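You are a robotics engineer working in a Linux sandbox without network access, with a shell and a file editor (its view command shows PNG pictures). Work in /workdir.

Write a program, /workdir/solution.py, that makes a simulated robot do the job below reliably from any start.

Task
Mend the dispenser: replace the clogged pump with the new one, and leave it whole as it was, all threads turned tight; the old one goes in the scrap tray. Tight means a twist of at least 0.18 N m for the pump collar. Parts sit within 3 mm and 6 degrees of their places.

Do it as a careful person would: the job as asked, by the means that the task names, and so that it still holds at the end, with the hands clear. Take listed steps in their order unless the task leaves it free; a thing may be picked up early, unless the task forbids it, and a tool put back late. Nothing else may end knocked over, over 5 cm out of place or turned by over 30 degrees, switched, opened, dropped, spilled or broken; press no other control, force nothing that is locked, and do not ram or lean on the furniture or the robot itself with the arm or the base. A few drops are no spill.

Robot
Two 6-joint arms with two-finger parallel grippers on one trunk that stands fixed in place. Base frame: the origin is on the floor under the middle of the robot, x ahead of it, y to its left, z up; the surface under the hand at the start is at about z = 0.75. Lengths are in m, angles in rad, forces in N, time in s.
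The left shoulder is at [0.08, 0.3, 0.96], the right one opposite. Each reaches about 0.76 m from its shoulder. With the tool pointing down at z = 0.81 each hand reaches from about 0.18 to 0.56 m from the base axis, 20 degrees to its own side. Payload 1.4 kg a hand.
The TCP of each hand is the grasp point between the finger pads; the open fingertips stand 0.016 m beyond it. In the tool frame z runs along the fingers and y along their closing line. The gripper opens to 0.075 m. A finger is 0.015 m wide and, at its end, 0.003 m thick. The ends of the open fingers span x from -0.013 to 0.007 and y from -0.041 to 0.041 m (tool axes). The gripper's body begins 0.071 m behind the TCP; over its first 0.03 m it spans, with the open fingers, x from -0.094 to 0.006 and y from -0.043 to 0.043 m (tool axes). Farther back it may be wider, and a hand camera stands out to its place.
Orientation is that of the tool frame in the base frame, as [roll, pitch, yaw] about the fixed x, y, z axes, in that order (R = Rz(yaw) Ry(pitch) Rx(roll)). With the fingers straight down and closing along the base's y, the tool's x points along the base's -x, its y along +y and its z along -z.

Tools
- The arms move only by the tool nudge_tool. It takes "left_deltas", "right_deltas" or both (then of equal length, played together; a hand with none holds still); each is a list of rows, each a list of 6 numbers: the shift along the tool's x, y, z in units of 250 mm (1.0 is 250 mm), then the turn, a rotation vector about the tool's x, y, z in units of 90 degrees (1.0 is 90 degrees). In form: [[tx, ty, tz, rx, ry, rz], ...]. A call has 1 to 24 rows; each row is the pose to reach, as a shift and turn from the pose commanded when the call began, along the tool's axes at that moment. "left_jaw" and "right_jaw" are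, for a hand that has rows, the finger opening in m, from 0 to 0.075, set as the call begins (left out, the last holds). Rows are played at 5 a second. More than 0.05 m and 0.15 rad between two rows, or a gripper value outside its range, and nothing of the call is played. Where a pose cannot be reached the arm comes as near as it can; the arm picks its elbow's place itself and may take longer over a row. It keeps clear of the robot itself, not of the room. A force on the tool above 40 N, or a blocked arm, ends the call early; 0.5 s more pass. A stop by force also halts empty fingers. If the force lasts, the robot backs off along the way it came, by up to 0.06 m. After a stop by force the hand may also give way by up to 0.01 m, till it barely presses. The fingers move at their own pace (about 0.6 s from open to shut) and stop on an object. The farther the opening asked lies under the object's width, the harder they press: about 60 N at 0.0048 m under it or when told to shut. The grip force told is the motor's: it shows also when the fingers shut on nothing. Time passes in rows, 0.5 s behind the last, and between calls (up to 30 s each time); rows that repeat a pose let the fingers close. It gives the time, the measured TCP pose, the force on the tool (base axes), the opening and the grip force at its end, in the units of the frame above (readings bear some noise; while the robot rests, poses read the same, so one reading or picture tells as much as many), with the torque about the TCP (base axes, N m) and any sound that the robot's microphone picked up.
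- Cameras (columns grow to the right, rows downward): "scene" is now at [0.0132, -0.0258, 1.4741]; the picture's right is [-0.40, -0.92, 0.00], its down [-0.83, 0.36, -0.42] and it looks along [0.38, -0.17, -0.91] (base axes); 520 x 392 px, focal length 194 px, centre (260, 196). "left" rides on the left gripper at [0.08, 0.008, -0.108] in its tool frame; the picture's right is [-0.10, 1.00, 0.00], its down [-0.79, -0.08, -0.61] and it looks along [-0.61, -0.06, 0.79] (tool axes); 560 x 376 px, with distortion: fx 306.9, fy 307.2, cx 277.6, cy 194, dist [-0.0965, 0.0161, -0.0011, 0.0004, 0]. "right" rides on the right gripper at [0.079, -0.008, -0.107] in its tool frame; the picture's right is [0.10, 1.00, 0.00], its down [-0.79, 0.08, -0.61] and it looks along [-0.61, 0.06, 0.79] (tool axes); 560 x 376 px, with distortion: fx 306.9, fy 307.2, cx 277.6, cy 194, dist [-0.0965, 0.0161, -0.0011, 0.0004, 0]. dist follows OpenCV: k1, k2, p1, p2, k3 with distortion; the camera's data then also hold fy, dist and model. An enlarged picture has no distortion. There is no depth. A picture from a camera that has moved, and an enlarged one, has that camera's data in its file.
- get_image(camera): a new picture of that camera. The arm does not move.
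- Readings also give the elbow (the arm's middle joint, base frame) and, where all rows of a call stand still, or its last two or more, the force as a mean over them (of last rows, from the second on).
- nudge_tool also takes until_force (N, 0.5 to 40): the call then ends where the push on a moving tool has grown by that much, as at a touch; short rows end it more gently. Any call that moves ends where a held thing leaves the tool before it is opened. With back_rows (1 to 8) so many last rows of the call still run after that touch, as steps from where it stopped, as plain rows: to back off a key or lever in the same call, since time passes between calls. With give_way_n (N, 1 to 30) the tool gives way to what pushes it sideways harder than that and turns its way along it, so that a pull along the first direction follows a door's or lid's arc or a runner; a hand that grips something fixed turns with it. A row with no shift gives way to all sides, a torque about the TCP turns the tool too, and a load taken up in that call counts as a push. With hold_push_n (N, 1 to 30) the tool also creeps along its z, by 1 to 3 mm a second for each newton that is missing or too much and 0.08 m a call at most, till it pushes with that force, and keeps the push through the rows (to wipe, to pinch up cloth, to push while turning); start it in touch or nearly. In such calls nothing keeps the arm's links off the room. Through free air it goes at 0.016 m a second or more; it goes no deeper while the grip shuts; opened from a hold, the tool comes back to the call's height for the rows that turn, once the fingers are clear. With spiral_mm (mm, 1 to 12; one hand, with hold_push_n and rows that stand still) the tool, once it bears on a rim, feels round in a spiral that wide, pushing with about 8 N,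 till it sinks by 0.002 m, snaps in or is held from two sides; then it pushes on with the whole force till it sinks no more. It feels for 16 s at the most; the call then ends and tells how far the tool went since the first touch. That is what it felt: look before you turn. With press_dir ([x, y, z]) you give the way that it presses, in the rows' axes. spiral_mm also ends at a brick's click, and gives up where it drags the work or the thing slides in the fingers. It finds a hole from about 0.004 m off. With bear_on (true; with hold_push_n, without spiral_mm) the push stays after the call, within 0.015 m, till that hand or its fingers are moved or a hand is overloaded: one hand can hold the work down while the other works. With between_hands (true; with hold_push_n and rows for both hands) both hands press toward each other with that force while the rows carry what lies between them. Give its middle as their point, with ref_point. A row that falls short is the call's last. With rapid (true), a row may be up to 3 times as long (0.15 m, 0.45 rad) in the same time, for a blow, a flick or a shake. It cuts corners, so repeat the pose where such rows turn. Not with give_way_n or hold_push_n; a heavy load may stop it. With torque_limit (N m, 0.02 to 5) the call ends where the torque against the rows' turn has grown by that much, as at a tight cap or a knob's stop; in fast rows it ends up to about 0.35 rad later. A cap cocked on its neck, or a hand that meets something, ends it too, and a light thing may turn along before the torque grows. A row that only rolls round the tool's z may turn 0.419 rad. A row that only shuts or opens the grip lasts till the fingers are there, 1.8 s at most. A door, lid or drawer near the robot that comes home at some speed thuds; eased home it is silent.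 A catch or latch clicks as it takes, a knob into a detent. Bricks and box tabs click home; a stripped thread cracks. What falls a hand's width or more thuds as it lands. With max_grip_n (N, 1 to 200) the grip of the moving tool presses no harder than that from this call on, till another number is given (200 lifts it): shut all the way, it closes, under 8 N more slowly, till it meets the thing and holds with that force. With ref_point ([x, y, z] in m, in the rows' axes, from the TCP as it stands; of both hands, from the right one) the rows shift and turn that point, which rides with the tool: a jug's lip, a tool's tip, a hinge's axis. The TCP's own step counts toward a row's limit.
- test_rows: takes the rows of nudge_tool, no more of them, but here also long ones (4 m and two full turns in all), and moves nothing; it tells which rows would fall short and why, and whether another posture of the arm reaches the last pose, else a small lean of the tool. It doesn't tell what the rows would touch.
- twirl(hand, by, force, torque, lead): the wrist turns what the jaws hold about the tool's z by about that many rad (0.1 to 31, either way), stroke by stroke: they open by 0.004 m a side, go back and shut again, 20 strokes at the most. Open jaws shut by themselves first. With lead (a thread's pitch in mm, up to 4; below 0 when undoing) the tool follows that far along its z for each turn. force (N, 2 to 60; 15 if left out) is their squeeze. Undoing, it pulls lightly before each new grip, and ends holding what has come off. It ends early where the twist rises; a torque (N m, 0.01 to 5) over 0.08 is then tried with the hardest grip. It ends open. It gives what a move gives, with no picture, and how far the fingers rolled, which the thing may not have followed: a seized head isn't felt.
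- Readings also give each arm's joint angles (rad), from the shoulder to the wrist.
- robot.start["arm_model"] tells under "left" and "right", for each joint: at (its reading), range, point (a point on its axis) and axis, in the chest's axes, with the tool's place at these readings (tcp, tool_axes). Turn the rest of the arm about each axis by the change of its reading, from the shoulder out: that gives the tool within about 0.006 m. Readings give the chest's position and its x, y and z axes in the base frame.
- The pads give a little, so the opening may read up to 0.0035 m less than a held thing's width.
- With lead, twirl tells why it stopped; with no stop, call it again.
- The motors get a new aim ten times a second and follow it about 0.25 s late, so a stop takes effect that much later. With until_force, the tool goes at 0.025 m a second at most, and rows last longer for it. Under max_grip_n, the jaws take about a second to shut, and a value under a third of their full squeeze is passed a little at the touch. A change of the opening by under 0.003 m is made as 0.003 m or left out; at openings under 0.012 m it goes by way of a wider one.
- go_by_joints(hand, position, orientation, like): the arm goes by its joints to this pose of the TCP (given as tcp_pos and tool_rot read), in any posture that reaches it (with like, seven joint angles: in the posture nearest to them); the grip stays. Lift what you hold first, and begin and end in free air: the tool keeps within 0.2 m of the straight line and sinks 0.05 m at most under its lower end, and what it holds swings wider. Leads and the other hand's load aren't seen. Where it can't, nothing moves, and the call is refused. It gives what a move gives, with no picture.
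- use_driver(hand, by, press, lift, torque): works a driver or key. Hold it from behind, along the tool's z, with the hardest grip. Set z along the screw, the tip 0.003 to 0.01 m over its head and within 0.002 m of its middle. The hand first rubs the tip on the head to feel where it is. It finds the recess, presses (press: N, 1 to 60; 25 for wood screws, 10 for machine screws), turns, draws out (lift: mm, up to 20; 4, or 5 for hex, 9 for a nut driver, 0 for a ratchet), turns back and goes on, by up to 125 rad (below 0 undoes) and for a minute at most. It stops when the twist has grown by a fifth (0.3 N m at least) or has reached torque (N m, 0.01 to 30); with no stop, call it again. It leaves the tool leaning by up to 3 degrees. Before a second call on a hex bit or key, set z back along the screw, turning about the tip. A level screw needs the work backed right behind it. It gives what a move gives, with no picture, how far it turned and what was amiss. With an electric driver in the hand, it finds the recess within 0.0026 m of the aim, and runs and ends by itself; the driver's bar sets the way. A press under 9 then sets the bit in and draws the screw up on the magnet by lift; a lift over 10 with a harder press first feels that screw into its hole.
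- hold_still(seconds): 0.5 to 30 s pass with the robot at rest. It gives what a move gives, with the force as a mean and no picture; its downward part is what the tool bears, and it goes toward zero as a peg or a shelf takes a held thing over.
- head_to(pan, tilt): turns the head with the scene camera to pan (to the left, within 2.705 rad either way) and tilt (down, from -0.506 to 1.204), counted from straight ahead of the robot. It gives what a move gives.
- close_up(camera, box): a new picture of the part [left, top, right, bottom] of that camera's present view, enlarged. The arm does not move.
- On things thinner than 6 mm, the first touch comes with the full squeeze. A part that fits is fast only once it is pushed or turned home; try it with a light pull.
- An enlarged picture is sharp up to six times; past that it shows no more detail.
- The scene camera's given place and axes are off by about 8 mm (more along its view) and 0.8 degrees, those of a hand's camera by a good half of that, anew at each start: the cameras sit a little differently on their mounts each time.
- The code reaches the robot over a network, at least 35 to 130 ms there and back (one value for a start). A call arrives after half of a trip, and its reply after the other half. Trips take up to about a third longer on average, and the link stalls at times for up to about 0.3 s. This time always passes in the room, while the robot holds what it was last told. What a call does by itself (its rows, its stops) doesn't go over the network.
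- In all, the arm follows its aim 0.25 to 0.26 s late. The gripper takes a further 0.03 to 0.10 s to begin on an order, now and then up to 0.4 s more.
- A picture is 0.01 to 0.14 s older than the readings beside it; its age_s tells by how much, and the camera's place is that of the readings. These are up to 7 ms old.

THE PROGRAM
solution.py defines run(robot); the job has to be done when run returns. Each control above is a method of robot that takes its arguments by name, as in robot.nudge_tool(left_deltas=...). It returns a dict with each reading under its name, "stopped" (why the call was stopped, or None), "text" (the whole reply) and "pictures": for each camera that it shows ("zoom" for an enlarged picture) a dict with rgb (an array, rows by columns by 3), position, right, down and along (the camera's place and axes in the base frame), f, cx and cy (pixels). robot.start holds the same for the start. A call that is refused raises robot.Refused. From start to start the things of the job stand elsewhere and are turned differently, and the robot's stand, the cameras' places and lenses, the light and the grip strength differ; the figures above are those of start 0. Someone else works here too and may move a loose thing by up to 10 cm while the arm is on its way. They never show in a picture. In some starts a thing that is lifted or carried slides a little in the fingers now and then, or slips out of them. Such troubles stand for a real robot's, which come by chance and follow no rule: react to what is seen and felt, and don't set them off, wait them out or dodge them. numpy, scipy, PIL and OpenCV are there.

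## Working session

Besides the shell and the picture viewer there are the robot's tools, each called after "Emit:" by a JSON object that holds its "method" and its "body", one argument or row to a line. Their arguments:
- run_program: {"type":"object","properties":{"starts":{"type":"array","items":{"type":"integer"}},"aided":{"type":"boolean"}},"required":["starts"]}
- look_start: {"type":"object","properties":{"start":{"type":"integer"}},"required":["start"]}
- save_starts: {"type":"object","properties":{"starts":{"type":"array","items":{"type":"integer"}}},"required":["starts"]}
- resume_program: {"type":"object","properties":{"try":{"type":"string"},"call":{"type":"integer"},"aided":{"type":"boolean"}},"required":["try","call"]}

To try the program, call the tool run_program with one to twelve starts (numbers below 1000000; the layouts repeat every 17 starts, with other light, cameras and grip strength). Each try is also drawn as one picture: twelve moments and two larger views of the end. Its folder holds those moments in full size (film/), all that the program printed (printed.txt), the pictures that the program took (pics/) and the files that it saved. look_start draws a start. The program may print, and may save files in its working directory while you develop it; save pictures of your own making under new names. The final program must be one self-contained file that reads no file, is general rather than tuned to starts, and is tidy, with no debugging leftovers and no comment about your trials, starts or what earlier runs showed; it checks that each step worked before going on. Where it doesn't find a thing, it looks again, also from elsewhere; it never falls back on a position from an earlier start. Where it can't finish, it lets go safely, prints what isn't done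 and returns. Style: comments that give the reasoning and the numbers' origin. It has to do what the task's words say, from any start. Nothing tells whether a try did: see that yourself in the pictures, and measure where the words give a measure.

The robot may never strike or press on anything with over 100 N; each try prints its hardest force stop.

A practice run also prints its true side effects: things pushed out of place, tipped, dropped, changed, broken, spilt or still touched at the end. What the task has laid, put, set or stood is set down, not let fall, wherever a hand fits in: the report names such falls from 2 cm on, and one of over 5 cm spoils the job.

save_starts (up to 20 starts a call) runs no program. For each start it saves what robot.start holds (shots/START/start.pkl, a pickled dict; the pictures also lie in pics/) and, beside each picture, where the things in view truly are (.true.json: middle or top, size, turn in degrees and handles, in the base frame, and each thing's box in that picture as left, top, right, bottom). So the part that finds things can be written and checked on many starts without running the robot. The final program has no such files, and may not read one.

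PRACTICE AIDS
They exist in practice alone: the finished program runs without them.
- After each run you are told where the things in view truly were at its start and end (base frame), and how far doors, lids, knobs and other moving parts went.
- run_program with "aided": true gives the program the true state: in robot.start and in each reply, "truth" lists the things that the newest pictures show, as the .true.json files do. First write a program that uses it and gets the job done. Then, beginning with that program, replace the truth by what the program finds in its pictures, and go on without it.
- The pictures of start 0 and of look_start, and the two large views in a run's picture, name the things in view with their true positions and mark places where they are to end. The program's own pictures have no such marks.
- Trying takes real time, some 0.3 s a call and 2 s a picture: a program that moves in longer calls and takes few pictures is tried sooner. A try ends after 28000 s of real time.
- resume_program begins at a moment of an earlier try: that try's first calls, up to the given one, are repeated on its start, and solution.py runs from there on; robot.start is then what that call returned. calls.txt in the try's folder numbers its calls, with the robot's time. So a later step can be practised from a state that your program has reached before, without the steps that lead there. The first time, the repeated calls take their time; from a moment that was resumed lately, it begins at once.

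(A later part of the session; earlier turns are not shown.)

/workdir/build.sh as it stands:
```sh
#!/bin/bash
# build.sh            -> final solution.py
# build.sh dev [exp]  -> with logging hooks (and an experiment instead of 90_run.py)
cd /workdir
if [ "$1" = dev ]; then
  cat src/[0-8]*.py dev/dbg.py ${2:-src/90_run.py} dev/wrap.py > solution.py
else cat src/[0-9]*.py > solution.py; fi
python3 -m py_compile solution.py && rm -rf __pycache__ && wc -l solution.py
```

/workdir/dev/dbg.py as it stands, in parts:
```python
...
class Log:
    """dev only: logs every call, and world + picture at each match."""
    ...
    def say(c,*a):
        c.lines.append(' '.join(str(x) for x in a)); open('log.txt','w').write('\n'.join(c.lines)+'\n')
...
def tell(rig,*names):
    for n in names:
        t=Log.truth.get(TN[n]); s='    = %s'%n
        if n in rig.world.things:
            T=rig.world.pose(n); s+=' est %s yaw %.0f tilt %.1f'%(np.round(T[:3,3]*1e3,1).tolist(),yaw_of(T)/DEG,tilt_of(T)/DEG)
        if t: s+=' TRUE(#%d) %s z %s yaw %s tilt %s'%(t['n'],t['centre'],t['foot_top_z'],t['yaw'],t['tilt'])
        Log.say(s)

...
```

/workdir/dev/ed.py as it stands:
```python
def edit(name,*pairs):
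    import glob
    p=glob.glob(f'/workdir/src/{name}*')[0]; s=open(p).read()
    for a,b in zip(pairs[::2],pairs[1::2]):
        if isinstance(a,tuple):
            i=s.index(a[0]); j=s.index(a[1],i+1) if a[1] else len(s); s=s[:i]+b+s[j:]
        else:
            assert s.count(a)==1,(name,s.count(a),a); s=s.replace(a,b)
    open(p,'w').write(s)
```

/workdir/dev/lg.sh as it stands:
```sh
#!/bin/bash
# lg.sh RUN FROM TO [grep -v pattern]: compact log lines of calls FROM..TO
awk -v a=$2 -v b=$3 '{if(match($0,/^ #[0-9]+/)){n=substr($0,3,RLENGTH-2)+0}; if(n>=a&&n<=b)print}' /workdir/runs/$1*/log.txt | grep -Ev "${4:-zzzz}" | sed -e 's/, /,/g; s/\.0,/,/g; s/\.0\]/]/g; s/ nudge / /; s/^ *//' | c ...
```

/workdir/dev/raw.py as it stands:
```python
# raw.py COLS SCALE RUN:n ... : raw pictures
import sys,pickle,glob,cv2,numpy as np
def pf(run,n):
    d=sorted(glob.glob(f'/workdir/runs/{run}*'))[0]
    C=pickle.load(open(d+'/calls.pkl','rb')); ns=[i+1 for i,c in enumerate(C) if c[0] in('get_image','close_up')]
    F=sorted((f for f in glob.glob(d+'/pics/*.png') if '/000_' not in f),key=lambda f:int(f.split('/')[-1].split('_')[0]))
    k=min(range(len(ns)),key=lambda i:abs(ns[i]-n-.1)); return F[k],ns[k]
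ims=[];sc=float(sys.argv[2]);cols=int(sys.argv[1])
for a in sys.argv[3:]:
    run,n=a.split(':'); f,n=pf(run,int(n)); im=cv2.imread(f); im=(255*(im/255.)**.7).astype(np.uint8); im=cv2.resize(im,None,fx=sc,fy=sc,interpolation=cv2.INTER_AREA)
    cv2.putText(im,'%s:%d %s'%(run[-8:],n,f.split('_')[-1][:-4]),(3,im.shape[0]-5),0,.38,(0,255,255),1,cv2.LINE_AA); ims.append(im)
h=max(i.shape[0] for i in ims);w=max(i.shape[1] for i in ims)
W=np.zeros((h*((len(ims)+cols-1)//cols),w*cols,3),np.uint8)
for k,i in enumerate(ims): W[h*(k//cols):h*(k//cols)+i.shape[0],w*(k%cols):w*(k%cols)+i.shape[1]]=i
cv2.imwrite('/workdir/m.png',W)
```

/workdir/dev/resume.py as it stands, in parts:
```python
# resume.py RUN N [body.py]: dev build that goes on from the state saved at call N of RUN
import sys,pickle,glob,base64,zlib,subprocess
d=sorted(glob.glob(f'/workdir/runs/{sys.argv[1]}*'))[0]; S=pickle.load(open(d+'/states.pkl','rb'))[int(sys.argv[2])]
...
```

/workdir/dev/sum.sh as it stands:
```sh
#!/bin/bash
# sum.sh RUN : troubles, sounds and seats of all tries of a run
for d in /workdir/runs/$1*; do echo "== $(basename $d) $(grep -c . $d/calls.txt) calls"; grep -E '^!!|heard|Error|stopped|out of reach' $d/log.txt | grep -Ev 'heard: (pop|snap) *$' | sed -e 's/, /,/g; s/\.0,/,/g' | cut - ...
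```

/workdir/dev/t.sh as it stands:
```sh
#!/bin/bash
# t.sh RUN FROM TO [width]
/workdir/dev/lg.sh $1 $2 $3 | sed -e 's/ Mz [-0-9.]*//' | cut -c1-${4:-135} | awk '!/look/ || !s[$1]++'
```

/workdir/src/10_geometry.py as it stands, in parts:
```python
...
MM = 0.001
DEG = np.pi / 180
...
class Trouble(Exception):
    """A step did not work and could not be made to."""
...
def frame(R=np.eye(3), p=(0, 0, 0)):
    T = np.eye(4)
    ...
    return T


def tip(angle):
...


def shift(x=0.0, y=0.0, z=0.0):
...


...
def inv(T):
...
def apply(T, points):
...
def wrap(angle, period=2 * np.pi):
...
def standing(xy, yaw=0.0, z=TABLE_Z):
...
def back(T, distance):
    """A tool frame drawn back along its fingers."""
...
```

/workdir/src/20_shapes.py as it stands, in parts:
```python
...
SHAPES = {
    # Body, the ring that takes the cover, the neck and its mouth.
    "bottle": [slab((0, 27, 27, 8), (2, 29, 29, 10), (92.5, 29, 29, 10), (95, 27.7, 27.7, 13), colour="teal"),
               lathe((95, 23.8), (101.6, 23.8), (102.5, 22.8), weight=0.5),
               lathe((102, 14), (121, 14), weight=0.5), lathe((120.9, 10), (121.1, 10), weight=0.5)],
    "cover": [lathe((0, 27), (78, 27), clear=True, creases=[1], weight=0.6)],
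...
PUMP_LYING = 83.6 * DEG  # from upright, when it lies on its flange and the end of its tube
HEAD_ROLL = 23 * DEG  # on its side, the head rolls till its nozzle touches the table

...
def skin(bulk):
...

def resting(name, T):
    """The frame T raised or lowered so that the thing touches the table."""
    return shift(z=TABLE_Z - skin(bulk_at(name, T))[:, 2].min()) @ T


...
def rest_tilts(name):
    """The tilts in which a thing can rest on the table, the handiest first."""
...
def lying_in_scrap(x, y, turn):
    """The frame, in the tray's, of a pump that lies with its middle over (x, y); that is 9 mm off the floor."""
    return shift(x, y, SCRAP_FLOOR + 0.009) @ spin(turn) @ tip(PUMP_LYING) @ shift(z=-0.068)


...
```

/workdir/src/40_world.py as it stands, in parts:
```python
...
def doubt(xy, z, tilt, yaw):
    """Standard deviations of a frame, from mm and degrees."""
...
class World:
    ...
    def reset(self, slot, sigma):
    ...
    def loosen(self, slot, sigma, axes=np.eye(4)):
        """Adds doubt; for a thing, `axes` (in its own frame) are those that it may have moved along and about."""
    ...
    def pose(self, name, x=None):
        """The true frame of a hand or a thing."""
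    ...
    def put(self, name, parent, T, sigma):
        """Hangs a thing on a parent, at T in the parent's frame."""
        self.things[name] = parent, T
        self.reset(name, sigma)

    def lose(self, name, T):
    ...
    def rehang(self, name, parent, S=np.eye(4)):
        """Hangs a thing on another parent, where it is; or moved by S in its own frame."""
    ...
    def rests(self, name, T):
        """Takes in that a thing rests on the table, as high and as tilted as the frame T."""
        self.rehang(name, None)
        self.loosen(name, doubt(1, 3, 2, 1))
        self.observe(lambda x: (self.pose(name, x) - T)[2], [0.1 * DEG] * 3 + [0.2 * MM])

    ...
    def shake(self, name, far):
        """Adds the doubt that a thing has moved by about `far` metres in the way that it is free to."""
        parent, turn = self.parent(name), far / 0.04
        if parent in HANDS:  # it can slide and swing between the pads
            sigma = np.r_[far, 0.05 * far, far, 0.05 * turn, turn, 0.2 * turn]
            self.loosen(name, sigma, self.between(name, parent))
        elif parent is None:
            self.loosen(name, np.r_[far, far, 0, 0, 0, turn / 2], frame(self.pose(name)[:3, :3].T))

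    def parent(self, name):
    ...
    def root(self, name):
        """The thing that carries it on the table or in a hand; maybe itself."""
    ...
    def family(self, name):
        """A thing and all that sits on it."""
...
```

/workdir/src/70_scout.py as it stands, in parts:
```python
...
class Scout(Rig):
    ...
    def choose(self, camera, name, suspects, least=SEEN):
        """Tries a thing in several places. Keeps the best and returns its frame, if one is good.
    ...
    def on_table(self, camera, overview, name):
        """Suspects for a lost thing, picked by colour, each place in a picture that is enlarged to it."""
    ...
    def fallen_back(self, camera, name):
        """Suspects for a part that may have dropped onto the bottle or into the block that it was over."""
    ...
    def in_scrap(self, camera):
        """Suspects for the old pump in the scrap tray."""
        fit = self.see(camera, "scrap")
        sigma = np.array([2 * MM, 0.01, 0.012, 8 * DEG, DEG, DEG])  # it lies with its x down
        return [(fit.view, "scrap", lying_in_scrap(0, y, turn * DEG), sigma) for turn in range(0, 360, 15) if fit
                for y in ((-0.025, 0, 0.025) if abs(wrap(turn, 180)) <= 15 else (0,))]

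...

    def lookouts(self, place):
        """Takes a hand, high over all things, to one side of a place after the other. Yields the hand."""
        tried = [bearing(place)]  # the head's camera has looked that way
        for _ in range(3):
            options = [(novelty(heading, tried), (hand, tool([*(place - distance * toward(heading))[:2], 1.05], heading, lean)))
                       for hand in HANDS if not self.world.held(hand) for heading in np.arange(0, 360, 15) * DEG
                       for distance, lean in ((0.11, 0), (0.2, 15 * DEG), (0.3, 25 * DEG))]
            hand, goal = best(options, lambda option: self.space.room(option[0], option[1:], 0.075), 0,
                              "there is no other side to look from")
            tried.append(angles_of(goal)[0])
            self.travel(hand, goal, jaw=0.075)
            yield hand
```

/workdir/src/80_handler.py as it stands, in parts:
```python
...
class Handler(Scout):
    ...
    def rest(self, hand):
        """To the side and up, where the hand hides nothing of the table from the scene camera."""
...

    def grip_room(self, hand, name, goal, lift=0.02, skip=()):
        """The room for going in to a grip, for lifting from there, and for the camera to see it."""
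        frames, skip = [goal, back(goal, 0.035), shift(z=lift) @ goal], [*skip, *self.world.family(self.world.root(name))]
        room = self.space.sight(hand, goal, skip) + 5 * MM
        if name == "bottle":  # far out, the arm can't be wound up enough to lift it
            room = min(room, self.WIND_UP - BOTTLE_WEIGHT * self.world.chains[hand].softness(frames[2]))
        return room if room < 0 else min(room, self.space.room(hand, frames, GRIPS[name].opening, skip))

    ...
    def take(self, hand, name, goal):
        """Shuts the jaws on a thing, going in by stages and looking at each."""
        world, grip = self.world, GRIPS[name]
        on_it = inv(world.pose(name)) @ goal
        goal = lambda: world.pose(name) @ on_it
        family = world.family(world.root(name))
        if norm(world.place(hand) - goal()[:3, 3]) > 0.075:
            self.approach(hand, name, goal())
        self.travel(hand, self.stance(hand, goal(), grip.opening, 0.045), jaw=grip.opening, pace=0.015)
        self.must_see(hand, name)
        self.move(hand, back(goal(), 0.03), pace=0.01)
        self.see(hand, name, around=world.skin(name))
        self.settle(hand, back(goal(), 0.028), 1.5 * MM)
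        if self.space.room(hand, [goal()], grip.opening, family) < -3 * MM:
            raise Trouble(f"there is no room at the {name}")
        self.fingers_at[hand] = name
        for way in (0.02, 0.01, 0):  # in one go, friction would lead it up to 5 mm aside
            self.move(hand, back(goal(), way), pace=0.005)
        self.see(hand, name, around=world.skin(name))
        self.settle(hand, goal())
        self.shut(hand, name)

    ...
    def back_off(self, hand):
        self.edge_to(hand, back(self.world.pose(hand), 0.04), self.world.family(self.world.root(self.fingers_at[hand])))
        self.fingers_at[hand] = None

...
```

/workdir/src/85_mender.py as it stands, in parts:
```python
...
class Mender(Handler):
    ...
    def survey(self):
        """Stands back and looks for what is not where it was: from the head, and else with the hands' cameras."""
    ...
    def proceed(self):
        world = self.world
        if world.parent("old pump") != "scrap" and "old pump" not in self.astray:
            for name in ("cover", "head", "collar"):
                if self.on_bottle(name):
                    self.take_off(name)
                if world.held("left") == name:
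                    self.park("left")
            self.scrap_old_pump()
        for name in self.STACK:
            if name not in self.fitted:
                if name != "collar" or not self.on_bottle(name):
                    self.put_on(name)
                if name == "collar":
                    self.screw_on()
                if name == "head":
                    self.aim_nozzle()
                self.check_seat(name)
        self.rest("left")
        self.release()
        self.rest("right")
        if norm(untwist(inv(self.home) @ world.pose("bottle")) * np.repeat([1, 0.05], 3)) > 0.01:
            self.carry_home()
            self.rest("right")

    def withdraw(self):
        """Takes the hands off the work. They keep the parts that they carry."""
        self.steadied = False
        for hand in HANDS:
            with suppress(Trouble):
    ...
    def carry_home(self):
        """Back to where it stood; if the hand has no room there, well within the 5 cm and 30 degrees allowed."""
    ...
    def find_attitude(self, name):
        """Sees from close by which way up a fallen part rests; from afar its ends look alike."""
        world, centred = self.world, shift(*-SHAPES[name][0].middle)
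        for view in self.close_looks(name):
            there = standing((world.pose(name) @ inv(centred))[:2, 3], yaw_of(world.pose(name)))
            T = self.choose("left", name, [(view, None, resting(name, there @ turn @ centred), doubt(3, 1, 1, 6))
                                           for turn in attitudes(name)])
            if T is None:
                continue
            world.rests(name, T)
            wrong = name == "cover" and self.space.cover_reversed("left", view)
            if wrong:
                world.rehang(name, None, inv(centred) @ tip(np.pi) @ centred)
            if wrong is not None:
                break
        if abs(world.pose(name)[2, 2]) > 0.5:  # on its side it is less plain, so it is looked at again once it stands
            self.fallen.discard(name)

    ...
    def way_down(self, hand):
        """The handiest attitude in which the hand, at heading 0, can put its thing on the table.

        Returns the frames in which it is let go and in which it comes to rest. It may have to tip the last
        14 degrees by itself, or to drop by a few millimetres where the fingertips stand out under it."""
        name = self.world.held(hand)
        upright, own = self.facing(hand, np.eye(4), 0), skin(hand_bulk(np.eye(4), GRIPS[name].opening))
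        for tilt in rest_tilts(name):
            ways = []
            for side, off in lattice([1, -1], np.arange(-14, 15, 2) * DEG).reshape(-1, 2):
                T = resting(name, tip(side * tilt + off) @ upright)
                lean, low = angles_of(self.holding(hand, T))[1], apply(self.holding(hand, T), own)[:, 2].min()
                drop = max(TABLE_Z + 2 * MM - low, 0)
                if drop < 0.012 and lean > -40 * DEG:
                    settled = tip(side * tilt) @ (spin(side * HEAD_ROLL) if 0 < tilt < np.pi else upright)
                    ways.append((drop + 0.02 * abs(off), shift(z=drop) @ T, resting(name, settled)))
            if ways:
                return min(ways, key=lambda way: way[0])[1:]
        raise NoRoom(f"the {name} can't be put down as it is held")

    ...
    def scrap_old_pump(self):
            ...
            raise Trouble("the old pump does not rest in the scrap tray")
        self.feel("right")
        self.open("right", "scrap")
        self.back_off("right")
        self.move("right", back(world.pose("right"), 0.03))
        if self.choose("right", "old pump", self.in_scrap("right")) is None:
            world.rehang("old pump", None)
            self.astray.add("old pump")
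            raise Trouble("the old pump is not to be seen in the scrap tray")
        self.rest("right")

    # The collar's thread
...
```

Emit:
{"method": "run_program", "body": {
  "starts": [7,10],
  "aided": true
}}

```text
start 7: the program ran to its end; ended at 856 s after 712 calls; force stops 0; side effects: disp pump old was dropped, not set down; picture: runs/043_start7/film.png
truly, at the start (base frame, m): hand wash dispenser middle [0.3, 0.167, 0.81], turned -66.0 degrees; new pump middle [0.397, 0.393, 0.826], turned -59.0 degrees; pump head middle [0.296, 0.165, 0.904], turned -66.0 degrees; pump collar middle [0.3, 0.167, 0.867], turned -66.0 degrees; dust cover middle [0.3, 0.167, 0.884], turned -66.0 degrees; disp scrap top [0.347, -0.179, 0.754], turned -85.0 degrees; green spares tray middle [0.397, 0.393, 0.793], turned -59.0 degrees; scrap tray middle [0.347, -0.179, 0.759], turned -85.0 degrees; leaflet middle [0.648, 0.222, 0.883], turned -92.0 degrees; crumpled wet wipe middle [0.594, -0.176, 0.762], its own corners [[0.528, -0.137, 0.778], [0.56, -0.213, 0.753], [0.63, -0.23, 0.77], [0.619, -0.133, 0.753]], 54% lying open; fresh wet wipe middle [0.64, -0.291, 0.76], its own corners [[0.564, -0.272, 0.76], [0.565, -0.31, 0.76], [0.715, -0.31, 0.76], [0.714, -0.272, 0.76]], 65% lying open; pack of wet wipes middle [0.64, -0.292, 0.759]; plastic basket middle [0.673, -0.243, 0.788], turned -90.0 degrees; dish cloth middle [0.543, -0.592, 0.751], its own corners [[0.448, -0.493, 0.751], [0.443, -0.681, 0.751], [0.631, -0.688, 0.751], [0.637, -0.5, 0.751]], 100% lying open; folded wet wipe middle [0.708, -0.17, 0.755], its own corners [[0.675, -0.132, 0.753], [0.674, -0.132, 0.753], [0.675, -0.133, 0.754], [0.676, -0.132, 0.754]],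 27% lying open; elbow rub bottle middle [0.801, 0.171, 0.815], turned -94.0 degrees
truly, at the end (base frame, m): hand wash dispenser middle [0.299, 0.172, 0.81], turned -67.0 degrees; new pump middle [0.299, 0.172, 0.839], turned -22.0 degrees; pump head middle [0.295, 0.171, 0.904], turned -65.0 degrees; pump collar middle [0.299, 0.172, 0.867], turned -106.0 degrees; dust cover middle [0.299, 0.172, 0.884], turned -51.0 degrees; clogged pump middle [0.336, -0.078, 0.769], turned 158.0 degrees; disp scrap top [0.347, -0.179, 0.754], turned -85.0 degrees; green spares tray middle [0.397, 0.393, 0.793], turned -59.0 degrees; scrap tray middle [0.347, -0.179, 0.759], turned -85.0 degrees; dish cloth middle [0.543, -0.592, 0.751], its own corners [[0.448, -0.493, 0.751], [0.443, -0.681, 0.751], [0.631, -0.688, 0.751], [0.637, -0.5, 0.751]], 100% lying open
truly, parts that move: spray bottle trigger turns from 0 (shut) to 20 (open) degrees: -0 at the start, -0 to -0 on the way, -0 at the end
DROP old pump [ 0.34 -0.11  0.82]
the old pump slipped out of the right hand; looking again
the dispenser is mended

start 10: the program ran to its end; ended at 979 s after 790 calls; force stops 0; side effects: none; picture: runs/043_start10/film.png
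truly, at the start (base frame, m): hand wash dispenser middle [0.462, 0.227, 0.81], turned -67.0 degrees; new pump middle [0.579, 0.306, 0.826], turned -84.0 degrees; pump head middle [0.458, 0.225, 0.904], turned -67.0 degrees; pump collar middle [0.462, 0.227, 0.867], turned -67.0 degrees; dust cover middle [0.462, 0.227, 0.884], turned -67.0 degrees; disp scrap top [0.465, -0.294, 0.754], turned -64.0 degrees; scrap tray middle [0.465, -0.294, 0.759], turned -64.0 degrees; green spares tray middle [0.579, 0.306, 0.793], turned -84.0 degrees; crumpled wet wipe middle [0.694, -0.176, 0.762], its own corners [[0.628, -0.137, 0.778], [0.66, -0.213, 0.753], [0.73, -0.23, 0.77], [0.719, -0.133, 0.753]], 54% lying open; fresh wet wipe middle [0.74, -0.291, 0.76], its own corners [[0.664, -0.272, 0.76], [0.665, -0.31, 0.76], [0.815, -0.31, 0.76], [0.814, -0.272, 0.76]], 65% lying open; pack of wet wipes middle [0.74, -0.292, 0.759]; plastic basket middle [0.773, -0.243, 0.788], turned -90.0 degrees; dish cloth middle [0.643, -0.592, 0.751], its own corners [[0.548, -0.493, 0.751], [0.543, -0.681, 0.751], [0.731, -0.688, 0.751], [0.737, -0.5, 0.751]], 100% lying open; folded wet wipe middle [0.808, -0.17, 0.755], its own corners [[0.775, -0.132, 0.753], [0.774, -0.132, 0.753], [0.775, -0.133, 0.754], [0.776, -0.132, 0.754]], 27% lying open
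truly, at the end (base frame, m): hand wash dispenser middle [0.467, 0.236, 0.81], turned -66.0 degrees; new pump middle [0.467, 0.235, 0.839], turned 179.0 degrees; pump head middle [0.464, 0.233, 0.904], turned -64.0 degrees; pump collar middle [0.467, 0.236, 0.867], turned -3.0 degrees; dust cover middle [0.467, 0.236, 0.884], turned -97.0 degrees; clogged pump middle [0.463, -0.301, 0.764], turned -9.0 degrees; disp scrap top [0.465, -0.295, 0.754], turned -64.0 degrees; scrap tray middle [0.465, -0.295, 0.759], turned -64.0 degrees; green spares tray middle [0.579, 0.306, 0.793], turned -84.0 degrees
DROP cover [0.38 0.15 0.9 ]
something is in the left hand's way; looking again
the dispenser is mended
```

```bash
cd /workdir; dev/sum.sh 043 200 12; grep -h -A1 -E ">> locate" runs/043*/log.txt | grep "=" | cut -c1-150; grep -h "^    = .* pump" runs/043*/log.txt | cut -c1-150 | head
```

```text
== 043_start10 790 calls
!! DROP cover [0.38 0.15 0.9 ]
!! TROUBLE something is in the left hand's way [('put_on',2164),('line_up',2142),('settle',1199)]
== 043_start7 712 calls
!! DROP old pump [ 0.34 -0.11  0.82]
 #268 t369 nudge r 1x[20,0,5.6,-0.6,5.3,-2.2] {'right_jaw': 0.019} p [349.9,-32.7,895.4] F [-0.4,-0.7,-1.1] Mz -0.04 w 19.0 g 0 heard: thud
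!! TROUBLE the old pump slipped out of the right hand [('scrap_old_pump',1993),('bring',1585),('inspect',1549),('feel',1545)]
    = new pump est [373.4, 149.4, 771.0] yaw 36 tilt 0.0 TRUE(#378) [0.375, 0.149, 0.839] z [0.771, 0.907] yaw -169.0 tilt 0
    = old pump est [283.5, -125.6, 755.5] yaw -70 tilt 83.9 TRUE(#292) [0.336, -0.078, 0.769] z [0.739, 0.8] yaw 158.0 tilt 100
    = new pump est [372.8, 157.5, 771.0] yaw -54 tilt 0.0 TRUE(#373) [0.376, 0.157, 0.839] z [0.771, 0.907] yaw -99.0 tilt 0
```

```bash
cd /workdir; dev/t.sh 043_start7 266 296 150 | grep -v "^#.* t[0-9]* [lr] "; grep -n "#29[0-2] look" runs/043_start7/log.txt | awk '{print $1,$NF,$(NF-3),$7}' | sort -t/ -k2 -n | tail -3; cd dev; SC=.8 PYTHONPATH=.:$PYTHONPATH python3 raw.py 2 .9 043_start7:291 043_start7:292
```

```text
#266 look right x1.4 z2 0 old pump 0.90/77
!! DROP old pump [ 0.34 -0.11  0.82]
>> withdraw  @270 t373
!! TROUBLE the old pump slipped out of the right hand [('scrap_old_pump',1993),('bring',1585),('inspect',1549),('feel',1545)]
>> survey  @278 t385
#281 t388 head_ l  {'pan': 0,'tilt': 1.1} p [261.9,420,1000.7] F [0.2,-1.1,0.1] w 48.4 g 0 
#284 look scene x4.7 z2 2 scrap 0.80/140
#285 look scene x4.7 z2 1 spares 0.94/75 new pump 0.90/47
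#286 look scene x4.7 z2 2 bottle 0.50/20
#287 look scene x4.8 z2 1 collar 0.90/34
#288 look scene x4.7 z2 0 head 0.94/38
#289 look scene x4.8 z2 0 cover 0.69/19
>> locate scene old pump @289 t388
#292 look scene x4.7 z2 0 scrap 0.80/140
= old pump est [283.5,-125.6,755.5] yaw -70 tilt 83.9 TRUE(#292) [0.336,-0.078,0.769] z [0.739,0.8] yaw 158.0 tilt 100
= bottle est [371.4,158.8,750] yaw -54 tilt 0.1 TRUE(#292) [0.375,0.157,0.81] z [0.75,0.871] yaw -145.0 tilt 0
= spares est [391.9,396.5,750] yaw 31 tilt 0.0 TRUE(#292) [0.397,0.393,0.793] z [0.75,0.836] yaw -59.0 tilt 0
= scrap est [346.7,-178.8,750] yaw 95 tilt 0.0 TRUE(#292) [0.347,-0.179,0.759] z [0.75,0.768] yaw -85.0 tilt 0
>> put_on new pump @292 t388
>> steady  @292 t388
#295 look right x1.5 z2 3 bottle 0.84/66
443: 0.67/33 10 10
425: 0.65/35 28 28
375: 0.80/140 z2 0
```

View /workdir/m.png

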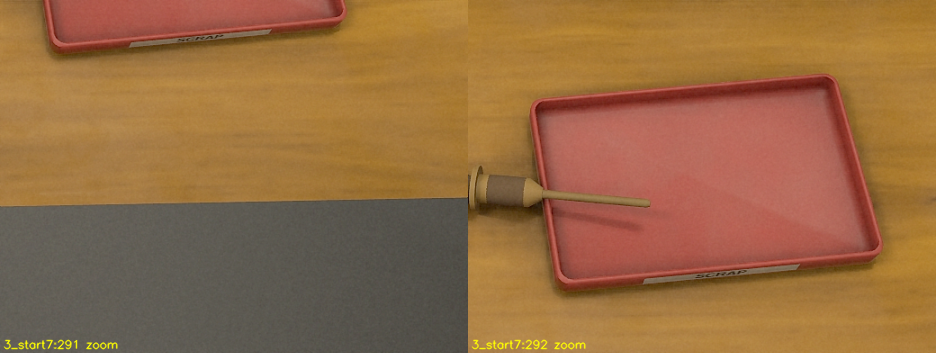

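```bash
cd /workdir; grep "#29[0-2] look" runs/043_start7/log.txt | awk '{split($NF,a,"/"); print a[2],$1,$NF,"z2",$6}' | sort -n | tail -6; grep -c "#29[0-2] look" runs/043_start7/log.txt; for f in runs/03[03]*/log.txt; do awk '/>> scrap_old/{s=1} /^>> put_on new/{s=0} s&&/look right.*old pump/{n=$1; split($NF,a,"/"); if(a[2]>b[n]){b[n]=a[2];t[n]=$NF" z2 "$6}; last=n} END{printf "%s; ", t[last]}' $f; done
```

```text
30 #292 0.61/30 z2 13
32 #292 0.60/32 z2 31
33 #292 0.61/33 z2 8
33 #292 0.67/33 z2 10
35 #292 0.65/35 z2 28
140 #292 0.80/140 z2 0
69
0.55/15 z2 1; 0.59/17 z2 1; ; 0.94/40 z2 1; 0.99/51 z2 5; 0.94/42 z2 1; ; 0.75/28 z2 1; 0.69/21 z2 1; 0.62/17 z2 2; 0.54/16 z2 13; 0.77/24 z2 3; 0.59/15 z2 1; 0.40/8 z2 1; 0.83/32 z2 1; 0.43/7 z2 1; 0.84/32 z2 1; 0.86/37 z2 0; 0.51/13 z2 1; 0.77/28 z2 1; 
```

```bash
cd /workdir/dev; cat > /tmp/e.py <<'E'
from ed import edit
edit('20','''HEAD_ROLL = 23''','''PUMP_ON_RIM = 100 * DEG  # with its tube over a tray's rim
HEAD_ROLL = 23''','''def resting(name, T):''','''def waist(name):
    """The frame on a thing's axis, half way up."""
    return shift(z=max(solid.points[:, 2].max() for solid in SHAPES[name]) / 2)


def resting(name, T):''','''    for tilt in rest_tilts(name):
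        lying =''','''    for tilt in rest_tilts(name) + [PUMP_ON_RIM] * ("pump" in name):
        lying =''','tip(PUMP_LYING) @ shift(z=-0.068)','tip(PUMP_LYING) @ inv(waist("old pump"))')
edit('40','''        """Hangs a thing on a parent, at T in the parent's frame."""
        self.things[name] = parent, T
        self.reset(name, sigma)
''','''        """Hangs a thing on a parent, at T in the parent's frame. sigma is along and about the parent's axes."""
        self.things[name] = parent, T
        self.reset(name, np.zeros(6))
        self.loosen(name, sigma, waist(name) @ frame(T[:3, :3].T))
''','''        self.rehang(name, None)
        self.loosen(name, doubt(1, 3, 2, 1))''','''        self.rehang(name, None)
        self.loosen(name, doubt(1, 3, 2, 1), frame(T[:3, :3].T))''',
'''            self.loosen(name, np.r_[far, far, 0, 0, 0, turn / 2], frame(self.pose(name)[:3, :3].T))''',
'''            self.loosen(name, np.r_[far, far, 0, 0, 0, turn / 2], waist(name) @ frame(self.pose(name)[:3, :3].T))''')
edit('70',('''        sigma = np.array([2 * MM''','    def lookouts('),'''        return [(fit.view, "scrap", lying_in_scrap(0, y, turn * DEG), doubt(11, 2, 1, 8)) for turn in range(0, 360, 15)
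                if fit for y in ((-0.025, 0, 0.025) if abs(wrap(turn, 180)) <= 15 else (0,))]

    def check_scrap(self):
        """The old pump counts as in the tray only if all of it is within the rim."""
        world = self.world
        if (np.abs(apply(inv(world.pose("scrap")), world.skin("old pump"))) > SHAPES["scrap"][0].points.max(0))[:, :2].any():
            world.rehang("old pump", None)

    def locate(self, camera, overview, name):
        """Looks for a lost thing wherever it may be. Tells whether it was found."""
        suspects = [*self.on_table(camera, overview, name), *self.fallen_back(camera, name)]
        T = self.choose(camera, name, suspects + (self.in_scrap(camera) if name == "old pump" else []))
        if T is not None and self.world.parent(name) is None:
            self.world.shake(name, 3 * MM)
            self.world.rests(name, T)
        elif self.world.parent(name) == "scrap":
            self.check_scrap()
        return T is not None

''')
edit('80','''        frames, skip = [goal, back(goal, 0.035), shift(z=lift) @ goal], [*skip, *self.world.family(self.world.root(name))]
''','''        frames, skip = [goal, back(goal, 0.035), shift(z=lift) @ goal], [*skip, *self.company(name)]
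''','''    def grip_room(''','''    def company(self, name):
        """The things that the fingers may come close to for a grip on this one."""
        return self.world.family(self.world.root(name)) + ["scrap"] * (name == "old pump")

    def grip_room(''','''        family = world.family(world.root(name))
        if norm''','''        if norm''','grip.opening, family) < -3','grip.opening, self.company(name)) < -3',
'self.world.family(self.world.root(self.fingers_at[hand])))','self.company(self.fingers_at[hand]))')
edit('85','''        if world.parent("old pump") != "scrap" and "old pump" not in self.astray:
''','''        if world.parent("old pump") in ("bottle", "right"):
''','''            self.carry_home()
            self.rest("right")
''','''            self.carry_home()
            self.rest("right")
        if "old pump" in self.astray:
            raise Trouble("the old pump is not to be seen")
        if world.parent("old pump") != "scrap":  # it fell on the way there
            self.scrap_old_pump()
''','''            raise Trouble("the old pump is not to be seen in the scrap tray")
''','''            raise Trouble("the old pump is not to be seen in the scrap tray")
        self.check_scrap()
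''','''        world, centred = self.world, shift(*-SHAPES[name][0].middle)''','''        world, centred = self.world, inv(waist(name))''',
'there = standing((world.pose(name) @ inv(centred))[:2, 3]','there = standing((world.pose(name) @ waist(name))[:2, 3]','inv(centred) @ tip(np.pi) @ centred','waist(name) @ tip(np.pi) @ centred')
E
PYTHONPATH=.:$PYTHONPATH python3 /tmp/e.py; cd ..; cat > /tmp/body.py <<'E'
def go(m):
    m.survey(); tell(m,'old pump'); Log.say(m.world.parent('old pump')); m.scrap_old_pump(); tell(m,'old pump'); Log.say(m.world.parent('old pump'))
E
python3 dev/resume.py 043_start7 278 /tmp/body.py
```

```text
2396 solution.py
043_start7 call 278
```

```bash
cd /workdir; ls runs | tail -5; wc -l src/*; ls dev
```

```text
042_start7
042_start8
042_start9
043_start10
043_start7
   183 src/10_geometry.py
   179 src/20_shapes.py
   296 src/30_vision.py
   261 src/40_world.py
   193 src/50_space.py
   120 src/60_rig.py
   160 src/70_scout.py
   241 src/80_handler.py
   642 src/85_mender.py
     4 src/90_run.py
  2279 total
006_start1.pkl
006_start6.pkl
L.py
R.pkl
X.pkl
_resume.py
a1.py
a2.py
a3.py
a4.py
a5.py
a6.py
b1.py
base.py
c1.py
c10.py
c11.py
c12.py
c2.py
c9.py
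cand.py
d0.py
d1.py
d2.py
d3.py
d4.py
d5.py
d6.py
d7.py
dbg.py
drop.py
e1.py
e10.py
e11.py
e2.py
e3.py
e30.py
e4.py
e5.py
e6.py
e7.py
e9.py
ed.py
ex.py
fq.py
g1.py
g1x.py
g2.py
go.py
h1.py
ins.py
ins2.py
jump.py
k1.py
k2.py
k3.py
k4.py
kin.py
lag.py
lag2.py
lag3.py
lg.sh
lib.py
map1.py
mc.py
models.py
n1.py
n2.py
o6.txt
ov.py
p1.py
raw.py
reach.py
reg.py
regd.py
resume.py
s1.py
s2.py
s3.py
s5.py
sf.py
show.py
show2.py
slide.py
slip.py
spot.py
src_020
src_022
src_023
src_033
src_old
sum.sh
t.sh
t11.py
t51.py
vis.py
wrap.py
x1.py
x2.py
y1.py
z1.py
z2.py
z3.py
z4.py
```

Emit:
{"method": "resume_program", "body": {
  "try": "043_start7",
  "call": 278,
  "aided": true
}}

```text
start 7: the program ran to its end; ended at 454 s after 53 calls; force stops 0; side effects: none; picture: runs/044_start7/film.png
truly, at the start (base frame, m): hand wash dispenser middle [0.3, 0.167, 0.81], turned -66.0 degrees; new pump middle [0.397, 0.393, 0.826], turned -59.0 degrees; pump head middle [0.296, 0.165, 0.904], turned -66.0 degrees; pump collar middle [0.3, 0.167, 0.867], turned -66.0 degrees; dust cover middle [0.3, 0.167, 0.884], turned -66.0 degrees; disp scrap top [0.347, -0.179, 0.754], turned -85.0 degrees; green spares tray middle [0.397, 0.393, 0.793], turned -59.0 degrees; scrap tray middle [0.347, -0.179, 0.759], turned -85.0 degrees; leaflet middle [0.648, 0.222, 0.883], turned -92.0 degrees; crumpled wet wipe middle [0.594, -0.176, 0.762], its own corners [[0.528, -0.137, 0.778], [0.56, -0.213, 0.753], [0.63, -0.23, 0.77], [0.619, -0.133, 0.753]], 54% lying open; fresh wet wipe middle [0.64, -0.291, 0.76], its own corners [[0.564, -0.272, 0.76], [0.565, -0.31, 0.76], [0.715, -0.31, 0.76], [0.714, -0.272, 0.76]], 65% lying open; pack of wet wipes middle [0.64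, -0.292, 0.759]; plastic basket middle [0.673, -0.243, 0.788], turned -90.0 degrees; dish cloth middle [0.543, -0.592, 0.751], its own corners [[0.448, -0.493, 0.751], [0.443, -0.681, 0.751], [0.631, -0.688, 0.751], [0.637, -0.5, 0.751]], 100% lying open; folded wet wipe middle [0.708, -0.17, 0.755], its own corners [[0.675, -0.132, 0.753], [0.674, -0.132, 0.753], [0.675, -0.133, 0.754], [0.676, -0.132, 0.754]], 27% lying open; elbow rub bottle middle [0.801, 0.171, 0.815], turned -94.0 degrees
truly, at the end (base frame, m): hand wash dispenser middle [0.375, 0.157, 0.81], turned -145.0 degrees; new pump middle [0.397, 0.393, 0.826], turned -59.0 degrees; pump head middle [0.416, 0.273, 0.761], turned -109.0 degrees; pump collar middle [0.31, 0.259, 0.76], turned 172.0 degrees; dust cover middle [0.26, 0.437, 0.789], turned -90.0 degrees; clogged pump middle [0.347, -0.184, 0.764], turned -169.0 degrees; disp scrap top [0.347, -0.179, 0.754], turned -86.0 degrees; green spares tray middle [0.397, 0.393, 0.793], turned -59.0 degrees; scrap tray middle [0.347, -0.179, 0.759], turned -86.0 degrees; dish cloth middle [0.543, -0.592, 0.751], its own corners [[0.448, -0.493, 0.751], [0.443, -0.681, 0.751], [0.631, -0.688, 0.751], [0.637, -0.5, 0.751]], 100% lying open
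```

```bash
cd /workdir; grep -E '^    = old|^!!|Error|LOWER|leant|^>>|^None|^scrap' runs/044*/log.txt | cut -c1-200; cat runs/044*/printed.txt | tail -5
```

```text
>> survey  @0 t385
>> locate scene old pump @11 t388
    = old pump est [322.6, -141.4, 781.2] yaw -101 tilt 100.0 TRUE(#13) [0.336, -0.078, 0.769] z [0.739, 0.8] yaw 158.0 tilt 100
    = old pump est [322.6, -141.4, 781.2] yaw -101 tilt 100.0 TRUE(#13) [0.336, -0.078, 0.769] z [0.739, 0.8] yaw 158.0 tilt 100
None
>> scrap_old_pump  @13 t388
>> fetch old pump @14 t405
LOWER -0.7
    = old pump est [351.1, -248.4, 755.7] yaw 94 tilt 83.7 TRUE(#53) [0.347, -0.184, 0.764] z [0.737, 0.79] yaw -169.0 tilt 84
scrap
```

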